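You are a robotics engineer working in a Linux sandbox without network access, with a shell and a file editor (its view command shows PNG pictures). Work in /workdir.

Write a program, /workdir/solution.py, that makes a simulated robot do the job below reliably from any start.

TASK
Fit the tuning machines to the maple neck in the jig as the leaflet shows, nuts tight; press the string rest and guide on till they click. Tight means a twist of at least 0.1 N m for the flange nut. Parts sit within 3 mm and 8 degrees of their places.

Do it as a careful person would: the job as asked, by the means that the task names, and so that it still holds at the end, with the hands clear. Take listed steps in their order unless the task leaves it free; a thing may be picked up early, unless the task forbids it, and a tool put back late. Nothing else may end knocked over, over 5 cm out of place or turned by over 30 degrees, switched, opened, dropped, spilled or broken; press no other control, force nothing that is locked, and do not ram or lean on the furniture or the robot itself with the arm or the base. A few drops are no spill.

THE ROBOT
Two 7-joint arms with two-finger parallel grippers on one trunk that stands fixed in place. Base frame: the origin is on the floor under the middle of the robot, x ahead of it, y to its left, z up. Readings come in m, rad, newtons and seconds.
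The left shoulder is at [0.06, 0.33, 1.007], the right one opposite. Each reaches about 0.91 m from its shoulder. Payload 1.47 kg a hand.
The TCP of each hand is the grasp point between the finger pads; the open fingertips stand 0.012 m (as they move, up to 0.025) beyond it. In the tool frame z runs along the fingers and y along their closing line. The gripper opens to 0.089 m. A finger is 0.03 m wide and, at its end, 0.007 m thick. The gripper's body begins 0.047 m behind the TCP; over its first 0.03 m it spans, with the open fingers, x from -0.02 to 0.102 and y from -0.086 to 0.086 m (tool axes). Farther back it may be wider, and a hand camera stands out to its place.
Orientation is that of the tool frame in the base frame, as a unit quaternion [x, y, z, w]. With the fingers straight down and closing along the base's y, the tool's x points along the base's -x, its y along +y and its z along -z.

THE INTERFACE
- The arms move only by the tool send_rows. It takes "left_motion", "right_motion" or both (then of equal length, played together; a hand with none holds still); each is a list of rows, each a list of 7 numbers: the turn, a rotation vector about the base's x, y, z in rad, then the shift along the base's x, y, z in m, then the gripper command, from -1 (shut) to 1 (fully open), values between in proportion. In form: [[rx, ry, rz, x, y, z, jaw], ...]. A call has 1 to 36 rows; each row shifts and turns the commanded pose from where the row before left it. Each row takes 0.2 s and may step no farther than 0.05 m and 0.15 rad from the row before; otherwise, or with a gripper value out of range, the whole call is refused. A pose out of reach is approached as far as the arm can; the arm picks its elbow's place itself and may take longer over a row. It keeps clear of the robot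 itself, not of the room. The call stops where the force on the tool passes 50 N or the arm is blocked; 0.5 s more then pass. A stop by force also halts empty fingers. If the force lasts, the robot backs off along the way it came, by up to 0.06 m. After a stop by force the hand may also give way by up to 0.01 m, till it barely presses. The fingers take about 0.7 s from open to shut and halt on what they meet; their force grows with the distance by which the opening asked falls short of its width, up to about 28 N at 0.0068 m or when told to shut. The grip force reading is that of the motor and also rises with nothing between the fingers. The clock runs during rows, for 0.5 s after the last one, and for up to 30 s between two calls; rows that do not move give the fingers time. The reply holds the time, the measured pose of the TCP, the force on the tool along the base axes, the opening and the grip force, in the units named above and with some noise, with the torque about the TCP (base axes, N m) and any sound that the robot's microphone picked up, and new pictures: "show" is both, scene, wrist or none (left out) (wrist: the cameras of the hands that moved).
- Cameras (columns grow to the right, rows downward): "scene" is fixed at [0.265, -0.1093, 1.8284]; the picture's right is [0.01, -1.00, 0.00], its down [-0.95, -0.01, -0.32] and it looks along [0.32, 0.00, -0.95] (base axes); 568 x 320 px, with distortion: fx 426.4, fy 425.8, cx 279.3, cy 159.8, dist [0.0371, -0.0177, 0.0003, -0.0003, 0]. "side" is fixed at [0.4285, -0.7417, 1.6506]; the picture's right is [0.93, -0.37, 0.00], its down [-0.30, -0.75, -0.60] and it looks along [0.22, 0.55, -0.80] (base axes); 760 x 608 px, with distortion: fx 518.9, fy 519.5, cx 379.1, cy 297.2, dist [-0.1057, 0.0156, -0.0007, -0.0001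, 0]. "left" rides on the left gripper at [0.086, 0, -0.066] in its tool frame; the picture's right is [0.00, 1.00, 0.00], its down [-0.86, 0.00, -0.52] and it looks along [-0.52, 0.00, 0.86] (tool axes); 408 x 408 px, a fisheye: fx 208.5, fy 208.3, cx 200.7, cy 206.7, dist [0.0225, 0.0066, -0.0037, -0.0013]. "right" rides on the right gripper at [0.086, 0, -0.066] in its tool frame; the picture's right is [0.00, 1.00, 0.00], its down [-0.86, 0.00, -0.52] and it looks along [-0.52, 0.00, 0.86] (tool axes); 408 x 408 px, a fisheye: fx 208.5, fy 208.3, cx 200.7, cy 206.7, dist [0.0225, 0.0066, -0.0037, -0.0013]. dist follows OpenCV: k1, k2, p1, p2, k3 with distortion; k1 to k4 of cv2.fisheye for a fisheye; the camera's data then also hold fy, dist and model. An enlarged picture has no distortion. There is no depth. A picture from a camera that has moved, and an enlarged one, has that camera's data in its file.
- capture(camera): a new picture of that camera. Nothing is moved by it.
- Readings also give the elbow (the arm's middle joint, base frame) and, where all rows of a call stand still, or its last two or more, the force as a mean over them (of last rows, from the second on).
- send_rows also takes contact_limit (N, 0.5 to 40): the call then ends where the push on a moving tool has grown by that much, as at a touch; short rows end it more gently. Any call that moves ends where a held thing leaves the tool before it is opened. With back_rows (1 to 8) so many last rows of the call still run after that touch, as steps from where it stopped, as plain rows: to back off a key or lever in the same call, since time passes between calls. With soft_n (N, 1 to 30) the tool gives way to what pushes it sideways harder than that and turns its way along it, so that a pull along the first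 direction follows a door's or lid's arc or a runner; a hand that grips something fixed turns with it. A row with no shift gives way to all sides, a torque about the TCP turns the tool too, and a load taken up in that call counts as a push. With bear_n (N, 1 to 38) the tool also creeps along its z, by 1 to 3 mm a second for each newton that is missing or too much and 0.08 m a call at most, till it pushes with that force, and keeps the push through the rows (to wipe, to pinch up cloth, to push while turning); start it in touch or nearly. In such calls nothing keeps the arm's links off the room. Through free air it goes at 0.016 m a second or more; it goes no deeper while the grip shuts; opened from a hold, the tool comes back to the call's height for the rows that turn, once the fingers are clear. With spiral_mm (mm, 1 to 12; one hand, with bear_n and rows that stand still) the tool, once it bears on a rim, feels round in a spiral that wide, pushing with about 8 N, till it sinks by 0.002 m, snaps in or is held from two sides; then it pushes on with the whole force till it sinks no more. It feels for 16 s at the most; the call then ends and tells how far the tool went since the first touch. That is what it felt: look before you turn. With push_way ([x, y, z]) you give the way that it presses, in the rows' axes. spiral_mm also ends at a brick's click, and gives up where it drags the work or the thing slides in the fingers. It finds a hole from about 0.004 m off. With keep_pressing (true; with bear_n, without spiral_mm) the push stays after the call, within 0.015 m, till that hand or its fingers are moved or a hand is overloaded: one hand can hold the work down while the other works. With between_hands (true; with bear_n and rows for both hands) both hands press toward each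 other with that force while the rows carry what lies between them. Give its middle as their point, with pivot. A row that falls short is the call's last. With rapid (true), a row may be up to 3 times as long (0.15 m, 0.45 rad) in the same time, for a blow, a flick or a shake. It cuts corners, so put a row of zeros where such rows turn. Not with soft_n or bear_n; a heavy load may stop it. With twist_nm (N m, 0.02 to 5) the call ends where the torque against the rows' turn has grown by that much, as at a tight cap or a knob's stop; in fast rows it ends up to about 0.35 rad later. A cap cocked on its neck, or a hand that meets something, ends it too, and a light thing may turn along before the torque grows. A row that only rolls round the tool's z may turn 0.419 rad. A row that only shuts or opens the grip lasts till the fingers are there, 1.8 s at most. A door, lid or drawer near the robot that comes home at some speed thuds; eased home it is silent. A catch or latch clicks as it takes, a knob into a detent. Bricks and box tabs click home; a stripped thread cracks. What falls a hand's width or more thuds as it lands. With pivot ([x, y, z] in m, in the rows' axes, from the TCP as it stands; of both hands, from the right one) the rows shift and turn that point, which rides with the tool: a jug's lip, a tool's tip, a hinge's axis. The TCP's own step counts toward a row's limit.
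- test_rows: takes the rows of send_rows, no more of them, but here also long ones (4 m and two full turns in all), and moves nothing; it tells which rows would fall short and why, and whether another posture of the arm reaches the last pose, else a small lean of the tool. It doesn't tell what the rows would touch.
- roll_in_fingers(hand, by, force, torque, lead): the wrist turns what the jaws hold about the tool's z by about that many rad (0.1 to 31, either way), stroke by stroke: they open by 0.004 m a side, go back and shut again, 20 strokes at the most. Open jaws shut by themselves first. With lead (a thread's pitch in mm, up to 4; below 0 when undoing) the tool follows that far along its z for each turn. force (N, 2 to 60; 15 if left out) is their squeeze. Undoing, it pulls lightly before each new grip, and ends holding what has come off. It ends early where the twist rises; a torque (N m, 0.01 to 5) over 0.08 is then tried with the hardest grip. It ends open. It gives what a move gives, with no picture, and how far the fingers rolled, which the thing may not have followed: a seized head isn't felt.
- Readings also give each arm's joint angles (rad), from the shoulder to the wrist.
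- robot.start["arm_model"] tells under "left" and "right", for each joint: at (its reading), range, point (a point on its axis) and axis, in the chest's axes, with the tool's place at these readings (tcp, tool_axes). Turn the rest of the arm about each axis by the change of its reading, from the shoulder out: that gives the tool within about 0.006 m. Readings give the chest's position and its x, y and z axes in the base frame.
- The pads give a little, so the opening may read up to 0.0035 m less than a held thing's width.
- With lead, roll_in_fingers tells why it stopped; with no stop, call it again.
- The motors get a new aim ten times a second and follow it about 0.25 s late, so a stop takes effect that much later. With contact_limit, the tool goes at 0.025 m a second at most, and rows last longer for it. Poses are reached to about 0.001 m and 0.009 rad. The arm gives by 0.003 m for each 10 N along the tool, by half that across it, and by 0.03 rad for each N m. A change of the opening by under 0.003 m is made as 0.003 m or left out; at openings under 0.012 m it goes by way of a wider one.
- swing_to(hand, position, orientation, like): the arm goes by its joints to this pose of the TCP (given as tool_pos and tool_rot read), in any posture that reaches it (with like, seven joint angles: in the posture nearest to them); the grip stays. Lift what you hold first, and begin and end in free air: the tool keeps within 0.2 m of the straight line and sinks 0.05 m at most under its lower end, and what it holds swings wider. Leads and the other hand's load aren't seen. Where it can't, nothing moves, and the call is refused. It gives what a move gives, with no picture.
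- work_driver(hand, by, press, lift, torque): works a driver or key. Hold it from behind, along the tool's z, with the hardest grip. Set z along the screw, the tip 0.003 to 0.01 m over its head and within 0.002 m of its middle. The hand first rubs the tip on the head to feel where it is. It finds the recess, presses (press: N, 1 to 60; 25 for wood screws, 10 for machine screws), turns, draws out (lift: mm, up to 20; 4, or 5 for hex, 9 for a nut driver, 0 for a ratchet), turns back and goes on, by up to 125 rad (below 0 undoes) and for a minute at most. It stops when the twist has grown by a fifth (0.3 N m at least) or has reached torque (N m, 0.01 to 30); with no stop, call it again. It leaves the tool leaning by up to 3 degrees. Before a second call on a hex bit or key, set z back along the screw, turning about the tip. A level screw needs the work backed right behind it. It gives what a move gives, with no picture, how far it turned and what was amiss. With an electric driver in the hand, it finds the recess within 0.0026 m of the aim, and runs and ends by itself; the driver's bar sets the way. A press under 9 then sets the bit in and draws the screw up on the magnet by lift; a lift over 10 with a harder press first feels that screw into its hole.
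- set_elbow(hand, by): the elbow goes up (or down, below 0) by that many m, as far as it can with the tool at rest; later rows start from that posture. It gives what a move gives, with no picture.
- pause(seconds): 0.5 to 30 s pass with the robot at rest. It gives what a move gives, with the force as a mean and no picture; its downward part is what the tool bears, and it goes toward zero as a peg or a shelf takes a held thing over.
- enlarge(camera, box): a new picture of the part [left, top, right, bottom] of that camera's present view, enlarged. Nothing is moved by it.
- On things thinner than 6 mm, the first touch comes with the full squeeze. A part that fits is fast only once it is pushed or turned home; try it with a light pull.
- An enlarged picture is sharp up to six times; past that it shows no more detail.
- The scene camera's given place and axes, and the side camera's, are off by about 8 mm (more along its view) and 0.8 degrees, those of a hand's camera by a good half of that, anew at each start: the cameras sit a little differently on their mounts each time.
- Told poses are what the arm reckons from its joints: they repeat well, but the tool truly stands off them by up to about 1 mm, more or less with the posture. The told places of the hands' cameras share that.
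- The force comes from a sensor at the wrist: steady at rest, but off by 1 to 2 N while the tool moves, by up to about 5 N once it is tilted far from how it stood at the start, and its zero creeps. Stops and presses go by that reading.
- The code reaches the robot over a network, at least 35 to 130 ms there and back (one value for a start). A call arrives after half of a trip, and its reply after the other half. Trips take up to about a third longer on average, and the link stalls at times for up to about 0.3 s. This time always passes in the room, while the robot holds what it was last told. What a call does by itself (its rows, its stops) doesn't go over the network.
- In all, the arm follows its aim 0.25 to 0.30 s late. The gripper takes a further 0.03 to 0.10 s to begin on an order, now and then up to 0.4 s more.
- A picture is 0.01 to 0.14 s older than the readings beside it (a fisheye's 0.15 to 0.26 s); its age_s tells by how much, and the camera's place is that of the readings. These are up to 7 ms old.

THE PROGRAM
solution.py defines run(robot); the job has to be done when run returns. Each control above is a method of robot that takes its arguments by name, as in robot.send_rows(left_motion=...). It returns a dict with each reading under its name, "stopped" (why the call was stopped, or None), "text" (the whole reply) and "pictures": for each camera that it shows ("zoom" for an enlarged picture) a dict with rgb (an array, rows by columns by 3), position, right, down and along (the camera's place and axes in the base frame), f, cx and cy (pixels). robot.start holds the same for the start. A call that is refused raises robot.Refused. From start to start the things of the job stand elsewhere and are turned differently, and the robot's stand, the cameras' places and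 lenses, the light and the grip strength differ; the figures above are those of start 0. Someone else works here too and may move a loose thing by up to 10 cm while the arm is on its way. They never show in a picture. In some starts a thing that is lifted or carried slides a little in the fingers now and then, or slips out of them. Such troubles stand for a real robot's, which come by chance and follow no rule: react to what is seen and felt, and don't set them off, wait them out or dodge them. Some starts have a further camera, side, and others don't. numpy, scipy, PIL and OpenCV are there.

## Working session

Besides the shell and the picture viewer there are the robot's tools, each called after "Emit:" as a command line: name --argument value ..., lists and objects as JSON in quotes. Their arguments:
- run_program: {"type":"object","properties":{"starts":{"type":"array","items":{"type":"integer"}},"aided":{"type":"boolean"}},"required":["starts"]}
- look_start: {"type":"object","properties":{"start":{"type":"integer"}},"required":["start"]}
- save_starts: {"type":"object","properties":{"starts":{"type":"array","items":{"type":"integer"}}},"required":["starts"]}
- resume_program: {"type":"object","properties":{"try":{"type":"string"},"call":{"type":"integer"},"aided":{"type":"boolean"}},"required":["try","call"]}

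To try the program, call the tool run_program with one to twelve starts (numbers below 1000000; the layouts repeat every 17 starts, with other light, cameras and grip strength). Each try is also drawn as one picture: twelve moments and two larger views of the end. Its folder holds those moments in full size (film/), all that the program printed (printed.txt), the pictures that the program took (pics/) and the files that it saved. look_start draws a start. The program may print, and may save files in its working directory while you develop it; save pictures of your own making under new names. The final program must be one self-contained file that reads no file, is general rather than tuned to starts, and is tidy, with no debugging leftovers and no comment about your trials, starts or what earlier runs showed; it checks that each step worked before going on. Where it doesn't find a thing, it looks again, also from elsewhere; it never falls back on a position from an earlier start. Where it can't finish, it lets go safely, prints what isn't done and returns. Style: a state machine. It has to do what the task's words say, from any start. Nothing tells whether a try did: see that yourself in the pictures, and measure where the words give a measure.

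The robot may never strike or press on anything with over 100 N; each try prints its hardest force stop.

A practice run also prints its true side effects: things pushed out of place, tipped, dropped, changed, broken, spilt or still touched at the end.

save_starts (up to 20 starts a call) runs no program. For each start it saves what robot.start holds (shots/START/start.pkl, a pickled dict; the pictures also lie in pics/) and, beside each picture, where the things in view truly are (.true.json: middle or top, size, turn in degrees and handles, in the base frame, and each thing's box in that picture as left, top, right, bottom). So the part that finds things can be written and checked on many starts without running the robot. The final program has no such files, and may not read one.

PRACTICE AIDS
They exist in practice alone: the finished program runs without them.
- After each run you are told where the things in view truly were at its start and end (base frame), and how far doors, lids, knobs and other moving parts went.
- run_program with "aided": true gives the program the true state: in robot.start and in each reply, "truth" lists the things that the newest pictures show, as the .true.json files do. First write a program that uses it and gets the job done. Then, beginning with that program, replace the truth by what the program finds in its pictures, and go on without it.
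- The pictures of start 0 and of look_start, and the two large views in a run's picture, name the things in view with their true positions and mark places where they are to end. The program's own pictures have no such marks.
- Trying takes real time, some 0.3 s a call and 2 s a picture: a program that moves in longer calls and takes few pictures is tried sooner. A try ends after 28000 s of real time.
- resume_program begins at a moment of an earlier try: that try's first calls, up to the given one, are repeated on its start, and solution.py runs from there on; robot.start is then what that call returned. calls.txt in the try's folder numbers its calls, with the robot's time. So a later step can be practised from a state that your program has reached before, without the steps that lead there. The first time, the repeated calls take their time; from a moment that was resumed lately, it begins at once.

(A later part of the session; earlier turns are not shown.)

Emit:
run_program --starts '[85,86,87,89,91,94,95,96,97,98,100,101]' --aided true

```text
start 85: the program ran to its end; ended at 453 s after 264 calls; force stops 0; side effects: none; picture: runs/038_start85/film.png
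truly, at the start (base frame, m): tuning machine middle [0.752, 0.276, 0.781], turned -84.0 degrees; tuning machine middle [0.752, 0.205, 0.781], turned -98.0 degrees; tuning machine middle [0.752, 0.139, 0.781], turned -87.0 degrees; tuning machine middle [0.669, 0.271, 0.781], turned -165.0 degrees; tuning machine middle [0.682, 0.189, 0.781], turned -81.0 degrees; tuning machine middle [0.666, 0.127, 0.781], turned 145.0 degrees; maple neck middle [0.587, -0.273, 0.784], turned -90.0 degrees; flange nut middle [0.613, 0.29, 0.763], turned -90.0 degrees; flange nut middle [0.613, 0.244, 0.763], turned -73.0 degrees; flange nut middle [0.613, 0.198, 0.763], turned -56.0 degrees; flange nut middle [0.567, 0.27, 0.763], turned -39.0 degrees; flange nut middle [0.554, 0.227, 0.763], turned 79.0 degrees; flange nut middle [0.587, 0.153, 0.763], turned -38.0 degrees; bone string rest middle [0.531, 0.172, 0.762], turned 152.0 degrees; string guide middle [0.596, 0.111, 0.765], turned -173.0 degrees; neck kit board middle [0.665, -0.14, 0.76], turned -90.0 degrees
truly, at the end (base frame, m): tuning machine middle [0.752, 0.276, 0.781], turned -84.0 degrees; tuning machine middle [0.759, -0.08, 0.796], turned -88.0 degrees; tuning machine middle [0.889, -0.129, 0.765], turned 48.0 degrees; tuning machine middle [0.669, 0.271, 0.781], turned -165.0 degrees; tuning machine middle [0.682, 0.189, 0.781], turned -81.0 degrees; tuning machine middle [0.666, 0.127, 0.781], turned 145.0 degrees; maple neck middle [0.587, -0.273, 0.784], turned -90.0 degrees; flange nut middle [0.613, 0.29, 0.763], turned -90.0 degrees; flange nut middle [0.613, 0.244, 0.763], turned -73.0 degrees; flange nut middle [0.613, 0.198, 0.763], turned -56.0 degrees; flange nut middle [0.567, 0.27,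 0.763], turned -39.0 degrees; flange nut middle [0.554, 0.227, 0.763], turned 79.0 degrees; flange nut middle [0.587, 0.153, 0.763], turned -38.0 degrees; bone string rest middle [0.531, 0.172, 0.762], turned 152.0 degrees; string guide middle [0.596, 0.111, 0.765], turned -173.0 degrees; red electric guitar middle [0.21, 0.521, 1.641], turned 0.0 degrees
seat_tuner: dropped the tuner
take_tuner: the place of the tuner is out of reach
take_tuner: the place of the tuner is out of reach
take_tuner: the place of the tuner is out of reach
take_tuner: the place of the tuner is out of reach
take_tuner: the place of the tuner is out of reach
take_tuner: the place of the tuner is out of reach
take_tuner: the place of the tuner is out of reach
take_tuner: the place of the tuner is out of reach
take_tuner: the place of the tuner is out of reach
take_tuner: the place of the tuner is out of reach
take_tuner: the place of the tuner is out of reach
take_tuner: the place of the tuner is out of reach
take_tuner: the place of the tuner is out of reach
take_tuner: the place of the tuner is out of reach
take_tuner: the place of the tuner is out of reach
take_tuner: the place of the tuner is out of reach
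take_tuner: the place of the tuner is out of reach
take_tuner: the place of the tuner is out of reach
Not done: tuner in its nest (5), neck on the posts (1), nut on its post (6), nut tight (6), string rest clicked in (1), string guide clicked on (1)

start 86: the program ran to its end; ended at 1291 s after 545 calls; force stops 0; side effects: none; picture: runs/038_start86/film.png
truly, at the start (base frame, m): tuning machine middle [0.412, 0.19, 0.781], turned -19.0 degrees; tuning machine middle [0.561, 0.222, 0.781], turned 150.0 degrees; tuning machine middle [0.564, 0.291, 0.781], turned -6.0 degrees; tuning machine middle [0.482, 0.254, 0.781], turned -94.0 degrees; tuning machine middle [0.479, 0.215, 0.781], turned 87.0 degrees; tuning machine middle [0.488, 0.092, 0.781], turned 27.0 degrees; maple neck middle [0.387, -0.273, 0.784], turned -90.0 degrees; flange nut middle [0.514, 0.328, 0.758], turned 52.0 degrees; flange nut middle [0.5, 0.157, 0.763], turned -139.0 degrees; flange nut middle [0.42, 0.14, 0.763], turned 13.0 degrees; flange nut middle [0.4, 0.283, 0.763], turned 82.0 degrees; flange nut middle [0.351, 0.245, 0.763], turned -124.0 degrees; flange nut middle [0.343, 0.181, 0.763], turned 176.0 degrees; bone string rest middle [0.333, 0.129, 0.762], turned 174.0 degrees; string guide middle [0.387, 0.132, 0.765], turned -90.0 degrees; neck kit board middle [0.465, -0.14, 0.76], turned -90.0 degrees
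truly, at the end (base frame, m): tuning machine middle [0.559, -0.08, 0.796], turned -91.0 degrees; tuning machine middle [0.559, -0.04, 0.796], turned -89.0 degrees; tuning machine middle [0.508, -0.063, 0.799], turned -84.0 degrees; tuning machine middle [0.463, 0.217, 0.77], turned 135.0 degrees; tuning machine middle [0.561, 0.014, 0.785], turned 12.0 degrees; tuning machine middle [0.481, -0.08, 0.796], turned 90.0 degrees; maple neck middle [0.387, -0.273, 0.784], turned -90.0 degrees; flange nut middle [0.514, 0.328, 0.758], turned 52.0 degrees; flange nut middle [0.5, 0.157, 0.763], turned -139.0 degrees; flange nut middle [0.42, 0.14, 0.763], turned 13.0 degrees; flange nut middle [0.4, 0.283, 0.763], turned 82.0 degrees; flange nut middle [0.351, 0.245, 0.763], turned -124.0 degrees; flange nut middle [0.343, 0.181, 0.763], turned 176.0 degrees; bone string rest middle [0.333, 0.129, 0.762], turned 174.0 degrees; string guide middle [0.387, 0.132, 0.765], turned -90.0 degrees; neck jig middle [0.52, -0.27, 0.776], turned -90.0 degrees
seat_tuner: dropped the tuner
seat_tuner: something is in the way of the left hand
seat_tuner: the tuner has slipped out of the fingers
seat_tuner: dropped the tuner
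take_tuner: the place of the tuner is out of reach
take_tuner: something is in the way of the left hand
take_tuner: the tuner is not where it seemed to be
take_tuner: the place of the tuner is out of reach
take_tuner: the place of the tuner is out of reach
take_tuner: the tuner is not where it seemed to be
take_tuner: the place of the tuner is out of reach
take_tuner: something is in the way of the left hand
take_tuner: the place of the tuner is out of reach
take_tuner: the place of the tuner is out of reach
take_tuner: the place of the tuner is out of reach
take_tuner: the place of the tuner is out of reach
take_tuner: the place of the tuner is out of reach
take_tuner: the place of the tuner is out of reach
take_tuner: the place of the tuner is out of reach
take_tuner: the place of the tuner is out of reach
take_tuner: the place of the tuner is out of reach
take_tuner: the place of the tuner is out of reach
take_tuner: the place of the tuner is out of reach
take_tuner: the place of the tuner is out of reach
Not done: tuner in its nest (3), neck on the posts (1), nut on its post (6), nut tight (6), string rest clicked in (1), string guide clicked on (1)

start 87: the program ran to its end; ended at 1734 s after 641 calls; force stops 0; side effects: none; picture: runs/038_start87/film.png
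truly, at the start (base frame, m): tuning machine middle [0.552, 0.376, 0.781], turned -84.0 degrees; tuning machine middle [0.553, 0.326, 0.781], turned 3.0 degrees; tuning machine middle [0.552, 0.24, 0.781], turned -87.0 degrees; tuning machine middle [0.478, 0.361, 0.781], turned 22.0 degrees; tuning machine middle [0.491, 0.257, 0.781], turned 23.0 degrees; tuning machine middle [0.508, 0.185, 0.781], turned 108.0 degrees; maple neck middle [0.387, -0.173, 0.784], turned -90.0 degrees; flange nut middle [0.363, 0.414, 0.763], turned -3.0 degrees; flange nut middle [0.413, 0.344, 0.763], turned -73.0 degrees; flange nut middle [0.413, 0.298, 0.763], turned -56.0 degrees; flange nut middle [0.367, 0.37, 0.763], turned -39.0 degrees; flange nut middle [0.367, 0.324, 0.763], turned -22.0 degrees; flange nut middle [0.348, 0.265, 0.763], turned -25.0 degrees; bone string rest middle [0.417, 0.225, 0.762], turned 36.0 degrees; string guide middle [0.555, 0.19, 0.765], turned 4.0 degrees; neck kit board middle [0.465, -0.04, 0.76], turned -90.0 degrees
truly, at the end (base frame, m): tuning machine middle [0.497, 0.398, 0.781], turned -135.0 degrees; tuning machine middle [0.559, 0.1, 0.796], turned -91.0 degrees; tuning machine middle [0.559, 0.02, 0.796], turned -90.0 degrees; tuning machine middle [0.481, 0.059, 0.796], turned 90.0 degrees; tuning machine middle [0.559, 0.06, 0.796], turned -91.0 degrees; tuning machine middle [0.482, 0.019, 0.796], turned 90.0 degrees; maple neck middle [0.387, -0.173, 0.784], turned -90.0 degrees; flange nut middle [0.363, 0.414, 0.763], turned -3.0 degrees; flange nut middle [0.413, 0.344, 0.763], turned -73.0 degrees; flange nut middle [0.413, 0.298, 0.763], turned -56.0 degrees; flange nut middle [0.367, 0.37, 0.763], turned -39.0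 degrees; flange nut middle [0.367, 0.324, 0.763], turned -22.0 degrees; flange nut middle [0.348, 0.265, 0.763], turned -25.0 degrees; bone string rest middle [0.417, 0.225, 0.762], turned 36.0 degrees; string guide middle [0.555, 0.19, 0.765], turned 4.0 degrees; neck leaflet middle [0.678, -0.265, 0.893], turned -90.0 degrees
seat_tuner: the tuner has slipped out of the fingers
take_tuner: the tuner is not where it seemed to be
take_tuner: the tuner cannot be got at
take_tuner: the tuner cannot be got at
take_tuner: no tuner is to be seen
take_tuner: the tuner is not where it seemed to be
take_tuner: the tuner cannot be got at
take_tuner: the tuner is not where it seemed to be
take_tuner: the tuner cannot be got at
take_tuner: the tuner cannot be got at
take_tuner: no tuner is to be seen
take_tuner: the tuner cannot be got at
take_tuner: the tuner cannot be got at
take_tuner: no tuner is to be seen
take_tuner: the tuner cannot be got at
take_tuner: the tuner cannot be got at
take_tuner: no tuner is to be seen
take_tuner: the tuner cannot be got at
take_tuner: the tuner cannot be got at
take_tuner: the tuner cannot be got at
take_tuner: the tuner cannot be got at
Not done: tuner in its nest (1), neck on the posts (1), nut on its post (6), nut tight (6), string rest clicked in (1), string guide clicked on (1)

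start 89: the program ran to its end; ended at 3287 s after 1571 calls; force stops 0; side effects: none; picture: runs/038_start89/film.png
truly, at the start (base frame, m): tuning machine middle [0.552, 0.326, 0.781], turned -84.0 degrees; tuning machine middle [0.552, 0.255, 0.781], turned -98.0 degrees; tuning machine middle [0.567, 0.192, 0.781], turned 122.0 degrees; tuning machine middle [0.486, 0.314, 0.781], turned 115.0 degrees; tuning machine middle [0.482, 0.239, 0.781], turned -81.0 degrees; tuning machine middle [0.448, 0.179, 0.781], turned 31.0 degrees; maple neck middle [0.387, -0.223, 0.784], turned -90.0 degrees; flange nut middle [0.331, 0.35, 0.763], turned 151.0 degrees; flange nut middle [0.413, 0.294, 0.763], turned -73.0 degrees; flange nut middle [0.413, 0.248, 0.763], turned -56.0 degrees; flange nut middle [0.357, 0.314, 0.763], turned 54.0 degrees; flange nut middle [0.367, 0.274, 0.763], turned -22.0 degrees; flange nut middle [0.367, 0.228, 0.763], turned -5.0 degrees; bone string rest middle [0.352, 0.125, 0.762], turned 9.0 degrees; string guide middle [0.505, 0.184, 0.765], turned 20.0 degrees; neck kit board middle [0.465, -0.09, 0.76], turned -90.0 degrees
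truly, at the end (base frame, m): tuning machine middle [0.56, -0.031, 0.796], turned -92.0 degrees; tuning machine middle [0.482, 0.009, 0.796], turned 90.0 degrees; tuning machine middle [0.482, -0.031, 0.796], turned 90.0 degrees; tuning machine middle [0.56, 0.049, 0.796], turned -90.0 degrees; tuning machine middle [0.482, 0.05, 0.796], turned 90.0 degrees; tuning machine middle [0.56, 0.009, 0.796], turned -90.0 degrees; maple neck middle [0.521, -0.223, 0.799], turned -90.0 degrees; flange nut middle [0.545, 0.009, 0.81], turned 120.0 degrees; flange nut middle [0.545, -0.03, 0.804], turned -139.0 degrees; flange nut middle [0.545, 0.049, 0.81], turned -60.0 degrees; flange nut middle [0.497, -0.031, 0.81], turned -15.0 degrees; flange nut middle [0.497, 0.009, 0.81], turned -60.0 degrees; flange nut middle [0.497, 0.05, 0.81], turned -30.0 degrees; bone string rest middle [0.521, -0.089, 0.812], turned -90.0 degrees; string guide middle [0.524, -0.025, 0.806], turned -37.0 degrees; neck jig middle [0.52, -0.22, 0.776], turned -90.0 degrees
seat_tuner: dropped the tuner
seat_tuner: dropped the tuner
seat_tuner: the tuner has shifted in the fingers
take_tuner: the tuner cannot be got at
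take_tuner: the tuner cannot be got at
take_tuner: the tuner cannot be got at
take_tuner: no tuner is to be seen
take_tuner: the tuner cannot be got at
take_tuner: the tuner cannot be got at
take_tuner: the tuner cannot be got at
take_tuner: the tuner cannot be got at
take_tuner: the tuner cannot be got at
take_tuner: something is in the way of the left hand
take_tuner: the tuner is not where it seemed to be
take_tuner: the tuner is not where it seemed to be
take_tuner: no tuner is to be seen
seat_tuner: something is in the way of the left hand
set_nut: dropped the nut
set_nut: dropped the nut
pass_rest: dropped the string rest
turn_rest: the string rest has slipped out of the fingers
pass_rest: the string rest has slipped out of the fingers
set_guide: dropped the string guide
take_guide: the string guide cannot be got at
take_guide: the string guide is not where it seemed to be
take_guide: no string guide is to be seen
take_guide: the string guide cannot be got at
take_guide: the string guide is not where it seemed to be
take_guide: the string guide is not where it seemed to be
take_guide: no string guide is to be seen
take_guide: the string guide cannot be got at
take_guide: the string guide is not where it seemed to be
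take_guide: no string guide is to be seen
take_guide: the string guide is not where it seemed to be
take_guide: the string guide cannot be got at
take_guide: the string guide cannot be got at
take_guide: no string guide is to be seen
take_guide: the string guide is not where it seemed to be
take_guide: no string guide is to be seen
take_guide: the string guide cannot be got at
take_guide: the string guide cannot be got at
take_guide: no string guide is to be seen
Not done: string guide clicked on (1)

start 91: the program ran to its end; ended at 2595 s after 1348 calls; force stops 0; side effects: none; picture: runs/038_start91/film.png
truly, at the start (base frame, m): tuning machine middle [0.735, 0.366, 0.781], turned -35.0 degrees; tuning machine middle [0.704, 0.304, 0.781], turned -48.0 degrees; tuning machine middle [0.732, 0.253, 0.781], turned -88.0 degrees; tuning machine middle [0.632, 0.354, 0.781], turned -94.0 degrees; tuning machine middle [0.622, 0.281, 0.781], turned 30.0 degrees; tuning machine middle [0.734, 0.182, 0.781], turned -80.0 degrees; maple neck middle [0.537, -0.173, 0.784], turned -90.0 degrees; flange nut middle [0.473, 0.282, 0.759], turned 43.0 degrees; flange nut middle [0.563, 0.344, 0.763], turned -73.0 degrees; flange nut middle [0.569, 0.26, 0.763], turned -30.0 degrees; flange nut middle [0.517, 0.37, 0.763], turned -39.0 degrees; flange nut middle [0.517, 0.324, 0.763], turned -22.0 degrees; flange nut middle [0.517, 0.242, 0.763], turned -35.0 degrees; bone string rest middle [0.54, 0.188, 0.765], turned -90.0 degrees; string guide middle [0.653, 0.219, 0.765], turned 74.0 degrees; neck kit board middle [0.615, -0.04, 0.76], turned -90.0 degrees
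truly, at the end (base frame, m): tuning machine middle [0.631, 0.1, 0.796], turned 90.0 degrees; tuning machine middle [0.709, 0.02, 0.796], turned -90.0 degrees; tuning machine middle [0.709, 0.06, 0.796], turned -90.0 degrees; tuning machine middle [0.709, 0.1, 0.796], turned -90.0 degrees; tuning machine middle [0.631, 0.02, 0.796], turned 90.0 degrees; tuning machine middle [0.631, 0.059, 0.796], turned 90.0 degrees; maple neck middle [0.671, -0.173, 0.799], turned -90.0 degrees; flange nut middle [0.646, 0.059, 0.81], turned 0.0 degrees; flange nut middle [0.62, 0.099, 0.788], turned -64.0 degrees; flange nut middle [0.694, 0.02, 0.81], turned -29.0 degrees; flange nut middle [0.694, 0.06, 0.81], turned -90.0 degrees; flange nut middle [0.646, 0.02, 0.81], turned -60.0 degrees; flange nut middle [0.694, 0.1, 0.81], turned -45.0 degrees; bone string rest middle [0.54, 0.188, 0.765], turned -90.0 degrees; string guide middle [0.653, 0.219, 0.765], turned 74.0 degrees; neck jig middle [0.67, -0.17, 0.776], turned -90.0 degrees
seat_tuner: dropped the tuner
take_nut: the nut is not between the fingers
set_nut: dropped the nut
set_nut: dropped the nut
take_nut: no nut is to be seen
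take_nut: no nut is to be seen
take_nut: no nut is to be seen
take_nut: no nut is to be seen
take_nut: no nut is to be seen
take_nut: no nut is to be seen
take_nut: no nut is to be seen
take_nut: no nut is to be seen
take_nut: no nut is to be seen
take_nut: no nut is to be seen
take_nut: no nut is to be seen
take_nut: no nut is to be seen
take_nut: no nut is to be seen
take_nut: no nut is to be seen
take_nut: no nut is to be seen
take_nut: no nut is to be seen
take_nut: no nut is to be seen
take_nut: no nut is to be seen
take_nut: no nut is to be seen
take_nut: no nut is to be seen
Not done: nut on its post (1), nut tight (6), string rest clicked in (1), string guide clicked on (1)

start 94: the program ran to its end; ended at 2259 s after 775 calls; force stops 0; side effects: none; picture: runs/038_start94/film.png
truly, at the start (base frame, m): tuning machine middle [0.689, 0.322, 0.781], turned -8.0 degrees; tuning machine middle [0.724, 0.255, 0.781], turned -56.0 degrees; tuning machine middle [0.702, 0.19, 0.781], turned -87.0 degrees; tuning machine middle [0.632, 0.304, 0.781], turned -94.0 degrees; tuning machine middle [0.625, 0.242, 0.781], turned 10.0 degrees; tuning machine middle [0.758, 0.137, 0.781], turned -76.0 degrees; maple neck middle [0.537, -0.223, 0.784], turned -90.0 degrees; flange nut middle [0.474, 0.298, 0.759], turned -86.0 degrees; flange nut middle [0.551, 0.322, 0.763], turned -101.0 degrees; flange nut middle [0.563, 0.248, 0.763], turned -56.0 degrees; flange nut middle [0.587, 0.199, 0.763], turned 62.0 degrees; flange nut middle [0.517, 0.274, 0.763], turned -22.0 degrees; flange nut middle [0.5, 0.195, 0.763], turned 28.0 degrees; bone string rest middle [0.54, 0.138, 0.765], turned -90.0 degrees; string guide middle [0.632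, 0.116, 0.765], turned -63.0 degrees; neck kit board middle [0.615, -0.09, 0.76], turned -90.0 degrees
truly, at the end (base frame, m): tuning machine middle [0.709, 0.01, 0.796], turned -91.0 degrees; tuning machine middle [0.653, 0.037, 0.8], turned -89.0 degrees; tuning machine middle [0.709, -0.03, 0.796], turned -90.0 degrees; tuning machine middle [0.709, 0.05, 0.796], turned -89.0 degrees; tuning machine middle [0.631, -0.03, 0.796], turned 90.0 degrees; tuning machine middle [0.631, 0.009, 0.796], turned 90.0 degrees; maple neck middle [0.537, -0.223, 0.784], turned -90.0 degrees; flange nut middle [0.474, 0.298, 0.759], turned -85.0 degrees; flange nut middle [0.551, 0.322, 0.763], turned -101.0 degrees; flange nut middle [0.563, 0.248, 0.763], turned -56.0 degrees; flange nut middle [0.587, 0.199, 0.763], turned 62.0 degrees; flange nut middle [0.517, 0.274, 0.763], turned -22.0 degrees; flange nut middle [0.5, 0.195, 0.763], turned 28.0 degrees; bone string rest middle [0.54, 0.138, 0.765], turned -90.0 degrees; string guide middle [0.632, 0.116, 0.765], turned -63.0 degrees; neck jig middle [0.67, -0.22, 0.776], turned -90.0 degrees
seat_tuner: dropped the tuner
take_tuner: the tuner is not where it seemed to be
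take_tuner: no tuner is to be seen
take_tuner: the tuner is not where it seemed to be
take_tuner: no tuner is to be seen
take_tuner: the tuner is not where it seemed to be
take_tuner: no tuner is to be seen
take_tuner: no tuner is to be seen
take_tuner: the tuner is not where it seemed to be
take_tuner: no tuner is to be seen
take_tuner: no tuner is to be seen
take_tuner: the tuner is not where it seemed to be
take_tuner: the tuner is not where it seemed to be
take_tuner: no tuner is to be seen
take_tuner: no tuner is to be seen
take_tuner: the tuner is not where it seemed to be
take_tuner: the tuner is not where it seemed to be
take_tuner: the tuner is not where it seemed to be
take_tuner: no tuner is to be seen
take_tuner: no tuner is to be seen
take_tuner: the tuner is not where it seemed to be
Not done: tuner in its nest (1), neck on the posts (1), nut on its post (6), nut tight (6), string rest clicked in (1), string guide clicked on (1)

start 95: the program ran to its end; ended at 1252 s after 471 calls; force stops 0; side effects: none; picture: runs/038_start95/film.png
truly, at the start (base frame, m): tuning machine middle [0.62, 0.363, 0.781], turned 170.0 degrees; tuning machine middle [0.618, 0.301, 0.781], turned 176.0 degrees; tuning machine middle [0.602, 0.24, 0.781], turned -87.0 degrees; tuning machine middle [0.532, 0.354, 0.781], turned -94.0 degrees; tuning machine middle [0.563, 0.302, 0.781], turned -12.0 degrees; tuning machine middle [0.393, 0.257, 0.781], turned -127.0 degrees; maple neck middle [0.437, -0.173, 0.784], turned -90.0 degrees; flange nut middle [0.517, 0.405, 0.763], turned 29.0 degrees; flange nut middle [0.463, 0.344, 0.763], turned -73.0 degrees; flange nut middle [0.463, 0.298, 0.763], turned -56.0 degrees; flange nut middle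 [0.417, 0.37, 0.763], turned -39.0 degrees; flange nut middle [0.417, 0.324, 0.763], turned -22.0 degrees; flange nut middle [0.449, 0.249, 0.763], turned 142.0 degrees; bone string rest middle [0.465, 0.173, 0.762], turned 175.0 degrees; string guide middle [0.541, 0.172, 0.765], turned -85.0 degrees; neck kit board middle [0.515, -0.04, 0.76], turned -90.0 degrees
truly, at the end (base frame, m): tuning machine middle [0.63, 0.204, 0.781], turned -91.0 degrees; tuning machine middle [0.578, 0.141, 0.773], turned -25.0 degrees; tuning machine middle [0.584, 0.077, 0.781], turned 46.0 degrees; tuning machine middle [0.609, 0.02, 0.796], turned -90.0 degrees; tuning machine middle [0.525, 0.307, 0.77], turned 14.0 degrees; tuning machine middle [0.393, 0.257, 0.781], turned -127.0 degrees; maple neck middle [0.437, -0.173, 0.784], turned -90.0 degrees; flange nut middle [0.517, 0.405, 0.763], turned 29.0 degrees; flange nut middle [0.463, 0.344, 0.763], turned -73.0 degrees; flange nut middle [0.463, 0.298, 0.763], turned -56.0 degrees; flange nut middle [0.417, 0.37, 0.763], turned -39.0 degrees; flange nut middle [0.417, 0.324, 0.763], turned -22.0 degrees; flange nut middle [0.449, 0.249, 0.763], turned 142.0 degrees; bone string rest middle [0.465, 0.173, 0.762], turned 176.0 degrees; string guide middle [0.541, 0.172, 0.765], turned -85.0 degrees; neck jig middle [0.57, -0.17, 0.776], turned -90.0 degrees
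seat_tuner: dropped the tuner
seat_tuner: dropped the tuner
seat_tuner: the tuner has slipped out of the fingers
seat_tuner: something is in the way of the left hand
seat_tuner: something is in the way of the left hand
seat_tuner: something is in the way of the left hand
seat_tuner: something is in the way of the left hand
seat_tuner: something is in the way of the left hand
seat_tuner: something is in the way of the left hand
seat_tuner: something is in the way of the left hand
seat_tuner: something is in the way of the left hand
seat_tuner: something is in the way of the left hand
Not done: tuner in its nest (5), neck on the posts (1), nut on its post (6), nut tight (6), string rest clicked in (1), string guide clicked on (1)

start 96: the program ran to its end; ended at 1342 s after 698 calls; force stops 0; side effects: none; picture: runs/038_start96/film.png
truly, at the start (base frame, m): tuning machine middle [0.652, 0.326, 0.781], turned -84.0 degrees; tuning machine middle [0.665, 0.271, 0.781], turned -171.0 degrees; tuning machine middle [0.652, 0.19, 0.781], turned -87.0 degrees; tuning machine middle [0.596, 0.328, 0.781], turned 1.0 degrees; tuning machine middle [0.553, 0.299, 0.781], turned -12.0 degrees; tuning machine middle [0.582, 0.167, 0.781], turned -96.0 degrees; maple neck middle [0.487, -0.223, 0.784], turned -90.0 degrees; flange nut middle [0.71, 0.337, 0.754], turned 169.0 degrees; flange nut middle [0.599, 0.258, 0.763], turned 171.0 degrees; flange nut middle [0.513, 0.248, 0.763], turned -56.0 degrees; flange nut middle [0.467, 0.32, 0.763], turned -39.0 degrees; flange nut middle [0.467, 0.274, 0.763], turned -22.0 degrees; flange nut middle [0.498, 0.212, 0.763], turned 175.0 degrees; bone string rest middle [0.453, 0.146, 0.762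], turned 1.0 degrees; string guide middle [0.65, 0.128, 0.765], turned -120.0 degrees; parcel middle [0.742, 0.47, 0.785], turned -90.0 degrees
truly, at the end (base frame, m): tuning machine middle [0.58, 0.01, 0.796], turned 90.0 degrees; tuning machine middle [0.58, 0.05, 0.796], turned 91.0 degrees; tuning machine middle [0.658, -0.031, 0.796], turned -92.0 degrees; tuning machine middle [0.658, 0.01, 0.796], turned -90.0 degrees; tuning machine middle [0.658, 0.05, 0.796], turned -90.0 degrees; tuning machine middle [0.581, -0.031, 0.796], turned 90.0 degrees; maple neck middle [0.62, -0.223, 0.799], turned -90.0 degrees; flange nut middle [0.595, 0.05, 0.81], turned 120.0 degrees; flange nut middle [0.643, 0.05, 0.81], turned 119.0 degrees; flange nut middle [0.596, -0.031, 0.81], turned 0.0 degrees; flange nut middle [0.643, -0.03, 0.804], turned -44.0 degrees; flange nut middle [0.643, 0.01, 0.81], turned -61.0 degrees; flange nut middle [0.595, 0.01, 0.81], turned -180.0 degrees; bone string rest middle [0.619, -0.089, 0.812], turned 91.0 degrees; string guide middle [0.619, -0.057, 0.806], turned -119.0 degrees; neck jig middle [0.619, -0.22, 0.776], turned -90.0 degrees
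seat_tuner: dropped the tuner
set_nut: dropped the nut
set_nut: dropped the nut
take_nut: something is in the way of the left hand
pass_rest: dropped the string rest
Done

start 97: the program ran to its end; ended at 1310 s after 563 calls; force stops 0; side effects: none; picture: runs/038_start97/film.png
truly, at the start (base frame, m): tuning machine middle [0.602, 0.326, 0.781], turned -84.0 degrees; tuning machine middle [0.602, 0.255, 0.781], turned -98.0 degrees; tuning machine middle [0.618, 0.202, 0.781], turned -132.0 degrees; tuning machine middle [0.532, 0.304, 0.781], turned -94.0 degrees; tuning machine middle [0.532, 0.239, 0.781], turned -81.0 degrees; tuning machine middle [0.395, 0.133, 0.781], turned 79.0 degrees; maple neck middle [0.437, -0.223, 0.784], turned -90.0 degrees; flange nut middle [0.371, 0.273, 0.758], turned 45.0 degrees; flange nut middle [0.476, 0.204, 0.763], turned -102.0 degrees; flange nut middle [0.459, 0.299, 0.763], turned -149.0 degrees; flange nut middle [0.417, 0.32, 0.763], turned -39.0 degrees; flange nut middle [0.417, 0.274, 0.763], turned -22.0 degrees; flange nut middle [0.438, 0.211, 0.763], turned 90.0 degrees; bone string rest middle [0.53, 0.118, 0.762], turned 70.0 degrees; string guide middle [0.554, 0.162, 0.765], turned -64.0 degrees; neck kit board middle [0.515, -0.09, 0.76], turned -90.0 degrees
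truly, at the end (base frame, m): tuning machine middle [0.594, 0.061, 0.785], turned 136.0 degrees; tuning machine middle [0.609, 0.01, 0.796], turned -90.0 degrees; tuning machine middle [0.596, 0.172, 0.767], turned 53.0 degrees; tuning machine middle [0.531, -0.031, 0.796], turned 90.0 degrees; tuning machine middle [0.609, -0.03, 0.796], turned -90.0 degrees; tuning machine middle [0.609, 0.05, 0.796], turned -90.0 degrees; maple neck middle [0.437, -0.223, 0.784], turned -90.0 degrees; flange nut middle [0.371, 0.273, 0.758], turned 44.0 degrees; flange nut middle [0.476, 0.204, 0.763], turned -102.0 degrees; flange nut middle [0.459, 0.299, 0.763], turned -149.0 degrees; flange nut middle [0.417, 0.32, 0.763], turned -39.0 degrees; flange nut middle [0.417, 0.274, 0.763], turned -22.0 degrees; flange nut middle [0.438, 0.211, 0.763], turned 90.0 degrees; bone string rest middle [0.53, 0.118, 0.762], turned 69.0 degrees; string guide middle [0.554, 0.162, 0.765], turned -64.0 degrees; neck jig middle [0.57, -0.22, 0.776], turned -90.0 degrees
seat_tuner: the tuner has slipped out of the fingers
seat_tuner: dropped the tuner
take_tuner: the tuner cannot be got at
take_tuner: the tuner cannot be got at
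take_tuner: the tuner cannot be got at
take_tuner: the tuner cannot be got at
take_tuner: the tuner cannot be got at
take_tuner: the tuner cannot be got at
take_tuner: no tuner is to be seen
take_tuner: the tuner cannot be got at
take_tuner: the tuner cannot be got at
take_tuner: the tuner cannot be got at
take_tuner: the tuner cannot be got at
take_tuner: the tuner cannot be got at
take_tuner: the tuner cannot be got at
take_tuner: no tuner is to be seen
take_tuner: the tuner cannot be got at
take_tuner: the tuner cannot be got at
take_tuner: the tuner cannot be got at
take_tuner: the tuner cannot be got at
take_tuner: the tuner cannot be got at
take_tuner: the tuner cannot be got at
Not done: tuner in its nest (2), neck on the posts (1), nut on its post (6), nut tight (6), string rest clicked in (1), string guide clicked on (1)

start 98: the program ran to its end; ended at 1903 s after 731 calls; force stops 0; side effects: none; picture: runs/038_start98/film.png
truly, at the start (base frame, m): tuning machine middle [0.62, 0.269, 0.781], turned 119.0 degrees; tuning machine middle [0.602, 0.205, 0.781], turned -98.0 degrees; tuning machine middle [0.598, 0.155, 0.781], turned 69.0 degrees; tuning machine middle [0.541, 0.266, 0.781], turned 171.0 degrees; tuning machine middle [0.468, 0.156, 0.781], turned 82.0 degrees; tuning machine middle [0.532, 0.117, 0.781], turned -96.0 degrees; maple neck middle [0.437, -0.273, 0.784], turned -90.0 degrees; flange nut middle [0.37, 0.269, 0.754], turned 151.0 degrees; flange nut middle [0.478, 0.275, 0.763], turned -61.0 degrees; flange nut middle [0.48, 0.218, 0.763], turned 86.0 degrees; flange nut middle [0.518, 0.179, 0.763], turned -28.0 degrees; flange nut middle [0.417, 0.224, 0.763], turned -22.0 degrees; flange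 nut middle [0.421, 0.273, 0.763], turned -118.0 degrees; bone string rest middle [0.531, 0.076, 0.762], turned 52.0 degrees; string guide middle [0.486, 0.096, 0.765], turned 132.0 degrees; neck kit board middle [0.515, -0.14, 0.76], turned -90.0 degrees
truly, at the end (base frame, m): tuning machine middle [0.531, -0.041, 0.796], turned 90.0 degrees; tuning machine middle [0.609, -0.041, 0.796], turned -90.0 degrees; tuning machine middle [0.532, -0.001, 0.796], turned 90.0 degrees; tuning machine middle [0.531, -0.081, 0.796], turned 90.0 degrees; tuning machine middle [0.609, 0.0, 0.802], turned -113.0 degrees; tuning machine middle [0.609, -0.081, 0.796], turned -90.0 degrees; maple neck middle [0.436, -0.275, 0.784], turned -90.0 degrees; flange nut middle [0.37, 0.269, 0.754], turned 151.0 degrees; flange nut middle [0.478, 0.275, 0.763], turned -61.0 degrees; flange nut middle [0.48, 0.218, 0.763], turned 86.0 degrees; flange nut middle [0.518, 0.179, 0.763], turned -28.0 degrees; flange nut middle [0.417, 0.224, 0.763], turned -22.0 degrees; flange nut middle [0.421, 0.273, 0.763], turned -118.0 degrees; bone string rest middle [0.531, 0.076, 0.762], turned 52.0 degrees; string guide middle [0.486, 0.096, 0.765], turned 132.0 degrees; neck jig middle [0.57, -0.27, 0.776], turned -90.0 degrees
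seat_tuner: dropped the tuner
seat_tuner: dropped the tuner
take_tuner: something is in the way of the left hand
take_tuner: the tuner is not where it seemed to be
take_tuner: no tuner is to be seen
take_tuner: something is in the way of the left hand
take_tuner: something is in the way of the left hand
take_tuner: something is in the way of the left hand
take_tuner: no tuner is to be seen
take_tuner: something is in the way of the left hand
take_tuner: something is in the way of the left hand
take_tuner: the tuner is not where it seemed to be
take_tuner: no tuner is to be seen
take_tuner: the tuner is not between the fingers
take_tuner: the tuner is not between the fingers
take_tuner: the tuner is not where it seemed to be
take_tuner: no tuner is to be seen
take_tuner: no tuner is to be seen
take_tuner: something is in the way of the left hand
Not done: tuner in its nest (1), neck on the posts (1), nut on its post (6), nut tight (6), string rest clicked in (1), string guide clicked on (1)

start 100: the program ran to its end; ended at 2171 s after 722 calls; force stops 0; side effects: none; picture: runs/038_start100/film.png
truly, at the start (base frame, m): tuning machine middle [0.702, 0.326, 0.781], turned -84.0 degrees; tuning machine middle [0.702, 0.255, 0.781], turned -98.0 degrees; tuning machine middle [0.702, 0.189, 0.781], turned -87.0 degrees; tuning machine middle [0.632, 0.304, 0.781], turned -94.0 degrees; tuning machine middle [0.632, 0.239, 0.781], turned -81.0 degrees; tuning machine middle [0.648, 0.143, 0.781], turned -83.0 degrees; maple neck middle [0.537, -0.223, 0.784], turned -90.0 degrees; flange nut middle [0.494, 0.38, 0.754], turned -47.0 degrees; flange nut middle [0.573, 0.19, 0.763], turned 51.0 degrees; flange nut middle [0.568,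 0.279, 0.763], turned -42.0 degrees; flange nut middle [0.502, 0.216, 0.763], turned 55.0 degrees; flange nut middle [0.517, 0.274, 0.763], turned -22.0 degrees; flange nut middle [0.571, 0.243, 0.763], turned 179.0 degrees; bone string rest middle [0.729, 0.128, 0.762], turned -93.0 degrees; string guide middle [0.554, 0.11, 0.765], turned -1.0 degrees; neck kit board middle [0.615, -0.09, 0.76], turned -90.0 degrees
truly, at the end (base frame, m): tuning machine middle [0.631, 0.01, 0.796], turned 89.0 degrees; tuning machine middle [0.709, -0.031, 0.796], turned -90.0 degrees; tuning machine middle [0.709, 0.05, 0.796], turned -90.0 degrees; tuning machine middle [0.631, -0.031, 0.796], turned 90.0 degrees; tuning machine middle [0.709, 0.01, 0.796], turned -89.0 degrees; tuning machine middle [0.647, 0.101, 0.777], turned -91.0 degrees; maple neck middle [0.537, -0.223, 0.784], turned -90.0 degrees; flange nut middle [0.494, 0.38, 0.754], turned -47.0 degrees; flange nut middle [0.573, 0.19, 0.763], turned 51.0 degrees; flange nut middle [0.568, 0.279, 0.763], turned -42.0 degrees; flange nut middle [0.502, 0.216, 0.763], turned 55.0 degrees; flange nut middle [0.517, 0.274, 0.763], turned -22.0 degrees; flange nut middle [0.571, 0.243, 0.763], turned 179.0 degrees; bone string rest middle [0.729, 0.128, 0.762], turned -93.0 degrees; string guide middle [0.554, 0.11, 0.765], turned -1.0 degrees; neck jig middle [0.67, -0.22, 0.776], turned -90.0 degrees
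seat_tuner: dropped the tuner
take_tuner: the tuner is not where it seemed to be
take_tuner: the tuner cannot be got at
take_tuner: no tuner is to be seen
take_tuner: the tuner is not where it seemed to be
take_tuner: no tuner is to be seen
take_tuner: no tuner is to be seen
take_tuner: the tuner is not where it seemed to be
take_tuner: the tuner cannot be got at
take_tuner: the tuner is not where it seemed to be
take_tuner: no tuner is to be seen
take_tuner: the tuner cannot be got at
take_tuner: the tuner is not where it seemed to be
take_tuner: no tuner is to be seen
take_tuner: the tuner cannot be got at
take_tuner: the tuner is not where it seemed to be
take_tuner: no tuner is to be seen
take_tuner: no tuner is to be seen
take_tuner: the tuner cannot be got at
Not done: tuner in its nest (1), neck on the posts (1), nut on its post (6), nut tight (6), string rest clicked in (1), string guide clicked on (1)

start 101: the program ran to its end; ended at 1832 s after 999 calls; force stops 1, the hardest at 50 N; side effects: none; picture: runs/038_start101/film.png
truly, at the start (base frame, m): tuning machine middle [0.665, 0.385, 0.781], turned 13.0 degrees; tuning machine middle [0.65, 0.333, 0.781], turned -93.0 degrees; tuning machine middle [0.652, 0.24, 0.781], turned -87.0 degrees; tuning machine middle [0.582, 0.354, 0.781], turned -94.0 degrees; tuning machine middle [0.582, 0.289, 0.781], turned -81.0 degrees; tuning machine middle [0.582, 0.217, 0.781], turned -96.0 degrees; maple neck middle [0.487, -0.173, 0.784], turned -90.0 degrees; flange nut middle [0.477, 0.416, 0.763], turned 103.0 degrees; flange nut middle [0.513, 0.344, 0.763], turned -73.0 degrees; flange nut middle [0.471, 0.313, 0.763], turned 84.0 degrees; flange nut middle [0.521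, 0.26, 0.763], turned 33.0 degrees; flange nut middle [0.518, 0.384, 0.763], turned 161.0 degrees; flange nut middle [0.467, 0.278, 0.763], turned -5.0 degrees; bone string rest middle [0.49, 0.188, 0.765], turned -90.0 degrees; string guide middle [0.551, 0.168, 0.765], turned 154.0 degrees; neck kit board middle [0.565, -0.04, 0.76], turned -90.0 degrees
truly, at the end (base frame, m): tuning machine middle [0.581, 0.02, 0.796], turned 90.0 degrees; tuning machine middle [0.658, 0.019, 0.796], turned -93.0 degrees; tuning machine middle [0.58, 0.1, 0.796], turned 90.0 degrees; tuning machine middle [0.658, 0.06, 0.796], turned -90.0 degrees; tuning machine middle [0.581, 0.06, 0.796], turned 90.0 degrees; tuning machine middle [0.658, 0.1, 0.796], turned -90.0 degrees; maple neck middle [0.62, -0.173, 0.799], turned -90.0 degrees; flange nut middle [0.596, 0.02, 0.81], turned 0.0 degrees; flange nut middle [0.643, 0.1, 0.81], turned -104.0 degrees; flange nut middle [0.643, 0.02, 0.804], turned 45.0 degrees; flange nut middle [0.595, 0.1, 0.81], turned 61.0 degrees; flange nut middle [0.643, 0.06, 0.81], turned 91.0 degrees; flange nut middle [0.596, 0.06, 0.81], turned 0.0 degrees; bone string rest middle [0.542, 0.038, 0.772], turned -180.0 degrees; string guide middle [0.551, 0.168, 0.765], turned 154.0 degrees; neck jig middle [0.619, -0.17, 0.776], turned -90.0 degrees
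truly, parts that move: postal scale tare key slides from 0 (shut) to 3 (open) mm: -0 at the start, -0 to -0 on the way, -0 at the end
seat_tuner: the tuner has slipped out of the fingers
seat_tuner: the tuner has shifted in the fingers
set_nut: dropped the nut
set_nut: dropped the nut
take_nut: the nut is not between the fingers
adjust_rest: dropped the string rest
take_rest: the string rest cannot be got at
take_rest: the string rest cannot be got at
take_rest: the string rest cannot be got at
take_rest: something is in the way of the left hand
take_rest: the string rest is not between the fingers
take_rest: the string rest is not between the fingers
take_rest: the string rest is not between the fingers
take_rest: something is in the way of the left hand
take_rest: the string rest cannot be got at
1527 c815 v272 ELBOW [0.3181, 0.4251, 1.121]
1529 c816 v272 ELBOW [0.3192, 0.425, 1.118]
take_rest: something is in the way of the left hand
1531 c817 v272 ELBOW [0.3148, 0.4229, 1.1301]
take_rest: the left arm was stopped on its way
take_rest: the string rest cannot be got at
take_rest: no string rest is to be seen
take_rest: the string rest cannot be got at
take_rest: the string rest cannot be got at
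take_rest: the string rest cannot be got at
take_rest: the string rest is not between the fingers
take_rest: the string rest is not between the fingers
take_rest: something is in the way of the left hand
Not done: string rest clicked in (1), string guide clicked on (1)
```

```bash
cd /workdir; for s in 86 87 89 95 97 101; do echo "== $s"; grep -B7 -A1 -E "TROUBLE.*(slipped|shifted)" runs/038_start$s/log.txt | grep -v -E "STATE|  lie" | cut -c1-170; done; grep -h weight runs/038_*/log.txt | awk '{print $NF}' | sort -n | awk '{a[NR]=$1} END{print NR, a[1], a[int(NR/2)], a[NR-2], a[NR-1], a[NR]}'; grep -h -E "strain|stood|regrip|fretboard [0-9]|hand over" runs/038_*/log.txt | cut -c1-170
```

```text
== 86
 299 c142 v52 survey [5, 6, 0, 1, 1]
 308 c144 v53 inspect tuner  0.70 0.59 <[97.0, 244.1, 0.0] yaw -29.6 tilt 0.0>
 308 c144 v53 fetch tuner effort 0.55 least 0.32
 316 c148 v53 take tuner width 8.80 winding 14.59 lean 0.00 miss [-0.4, -0.2, -0.2]
 318 c149 v53 weight 0.30
 320 c150 v53 stopped stopped in row 12 (left hand): the held thing left the tool; the commanded pose is now the measured one
 320 c150 v53 TROUBLE the tuner has slipped out of the fingers
== 87
 205 c109 v39 survey [4, 6, 0, 1, 2]
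 214 c111 v40 inspect tuner  0.72 0.59 <[71.4, 414.6, 0.0] yaw -84.2 tilt 0.0>
 214 c111 v40 fetch tuner effort 0.61 least 0.35
 222 c115 v40 take tuner width 8.80 winding 0.36 lean 0.00 miss [-0.2, -0.1, -0.3]
 224 c116 v40 weight 0.40
 225 c117 v40 stopped stopped in row 5 (left hand): the held thing left the tool; the commanded pose is now the measured one
 225 c117 v40 TROUBLE the tuner has slipped out of the fingers
== 89
 205 c103 v43 look down tuner 0.62 <[5.4, 311.9, 14.3] yaw -73.4 tilt 105.0>
 215 c105 v44 inspect tuner  0.73 0.52 <[-8.0, 255.9, 0.0] yaw 32.0 tilt 0.0>
 215 c105 v44 fetch tuner effort 0.91 least 0.21
 224 c109 v44 take tuner width 9.00 winding 54.60 lean 0.00 miss [0.7, 0.3, 0.3]
 226 c110 v44 weight 0.50
 234 c113 v45 held tuner 0.34 <[3.1, -0.2, 0.0] yaw 1.5 tilt 0.0> width 9.00
 234 c113 v45 TROUBLE the tuner has shifted in the fingers
--
2095 c945 v316 press 10 [523.0, -88.4, 837.7] [0.8, 1.2, 9.0]
2097 c946 v316 press 18 [523.1, -88.3, 837.7] [-1.2, -0.9, 18.2]
2099 c947 v316 press 26 [523.1, -88.4, 837.6] [1.0, 1.0, 22.7]
2121 c957 v316 hand over 41.90 [0.2, -0.0, 0.4]
2134 c962 v316 heard thud
2134 c962 v316 stopped stopped in row 22 (left hand): the held thing left the tool; the commanded pose is now the measured one
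2134 c962 v316 TROUBLE the string rest has slipped out of the fingers
--
2295 c1044 v330 inspect string rest flat 0.90 0.96 <[-60.1, 225.2, 0.0] yaw 149.9 tilt 0.0>
2295 c1044 v330 fetch string rest effort 0.87 least 0.00
2306 c1048 v330 take string rest width 41.90 winding 89.50 lean 0.00 miss [-0.1, 0.1, 0.5]
2308 c1049 v330 weight 0.00
2312 c1051 v330 heard thud
2312 c1051 v330 stopped stopped in row 13 (left hand): the held thing left the tool; the commanded pose is now the measured one
2312 c1051 v330 TROUBLE the string rest has slipped out of the fingers
== 95
 264 c131 v51 survey [5, 6, 0, 1, 1]
 275 c133 v52 inspect tuner  0.75 0.49 <[104.4, 356.3, 0.0] yaw 174.7 tilt 0.0>
 275 c133 v52 fetch tuner effort 5.20 least 4.26
 286 c137 v52 take tuner width 8.90 winding -93.61 lean 16.00 miss [-0.5, 0.3, -0.3]
 287 c138 v52 weight 0.40
 291 c139 v52 stopped stopped in row 13 (left hand): the held thing left the tool; the commanded pose is now the measured one
 291 c139 v52 TROUBLE the tuner has slipped out of the fingers
== 97
 191 c103 v39 survey [4, 6, 0, 1, 2]
 201 c105 v40 inspect tuner  0.74 0.52 <[91.7, 302.0, 0.0] yaw -132.0 tilt 0.0>
 201 c105 v40 fetch tuner effort 0.96 least 0.37
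 213 c111 v40 take tuner width 8.60 winding 60.19 lean 0.00 miss [0.2, -0.4, -0.2]
 215 c112 v40 weight 0.60
 216 c113 v40 stopped stopped in row 5 (left hand): the held thing left the tool; the commanded pose is now the measured one
 216 c113 v40 TROUBLE the tuner has slipped out of the fingers
== 101
 111 c57 v23 survey [6, 6, 1, 0, 1]
 121 c59 v24 inspect tuner  0.78 0.62 <[71.3, 279.5, 0.0] yaw -87.1 tilt 0.0>
 121 c59 v24 fetch tuner effort 0.45 least 0.21
 134 c66 v24 take tuner width 8.90 winding 1.72 lean 0.00 miss [-0.2, 0.2, 0.1]
 136 c67 v24 weight 0.10
 138 c68 v24 stopped stopped in row 6 (left hand): the held thing left the tool; the commanded pose is now the measured one
 138 c68 v24 TROUBLE the tuner has slipped out of the fingers
--
 450 c228 v78 survey [1, 6, 1, 0, 1]
 458 c230 v79 inspect tuner  0.72 0.52 <[21.0, 285.6, 0.0] yaw -9.2 tilt 0.0>
 458 c230 v79 fetch tuner effort 1.31 least 0.48
 467 c234 v79 take tuner width 8.90 winding -10.22 lean 0.00 miss [0.3, -0.1, -0.5]
 469 c235 v79 weight 0.10
 476 c238 v80 held tuner 0.33 <[0.1, -0.3, 0.0] yaw 0.3 tilt 0.0> width 8.90
 476 c238 v80 TROUBLE the tuner has shifted in the fingers
135 -6.50 0.30 0.70 0.70 0.80
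1105 c571 v153 strain [2.0, 8.0, 6.0, 4.0, 4.0, 10.0, 15.0, 11.0, 18.0] idle -4.00 gap 0.67 width 14.40
1934 c859 v299 strain [1.0, 5.0, 8.0, 10.0, 10.0, 12.0, 11.0, 10.0, 11.0, 12.0, 20.0, 17.0] idle 2.03 gap 0.67 width 14.40
2041 c916 v315 hand over 6.10 [-0.5, 0.0, 0.2]
2059 c923 v315 stood [-0.1, 0.8, -0.4] width 6.10
2062 c925 v315 regrip [0.1, 0.2, 0.2]
2071 c931 v316 fretboard 4.70
2121 c957 v316 hand over 41.90 [0.2, -0.0, 0.4]
2189 c992 v324 hand over 6.10 [0.2, -0.0, 0.0]
2207 c999 v324 stood [0.1, -0.0, 2.0] width 6.10
2210 c1001 v324 regrip [0.5, 0.4, 0.0]
2219 c1007 v325 fretboard 5.00
2259 c1027 v325 hand over 41.90 [-0.5, 0.0, 0.4]
2366 c1079 v338 hand over 6.10 [-0.8, 0.0, 0.2]
2384 c1086 v338 stood [-0.4, -0.3, 0.2] width 6.10
2387 c1088 v338 regrip [-0.3, -0.1, -0.3]
2396 c1094 v339 fretboard 4.70
2436 c1114 v339 hand over 41.90 [0.3, 0.0, 0.0]
2508 c1147 v344 hand over 6.10 [0.2, 0.0, 0.6]
2526 c1154 v344 stood [0.8, -0.0, 0.5] width 6.10
2529 c1156 v344 regrip [0.7, -0.1, 0.1]
2538 c1162 v345 fretboard 5.00
1145 c598 v171 strain [-1.0, 9.0, 6.0, 9.1, 11.0, 6.0, 8.0, 15.0, 16.0] idle 0.02 gap 0.67 width 14.50
1222 c643 v184 hand over 6.00 [-0.3, 0.0, 0.3]
1240 c650 v184 stood [-0.1, -0.2, 1.4] width 6.00
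1243 c652 v184 regrip [-0.5, -0.0, -0.3]
1252 c658 v185 fretboard 5.20
```

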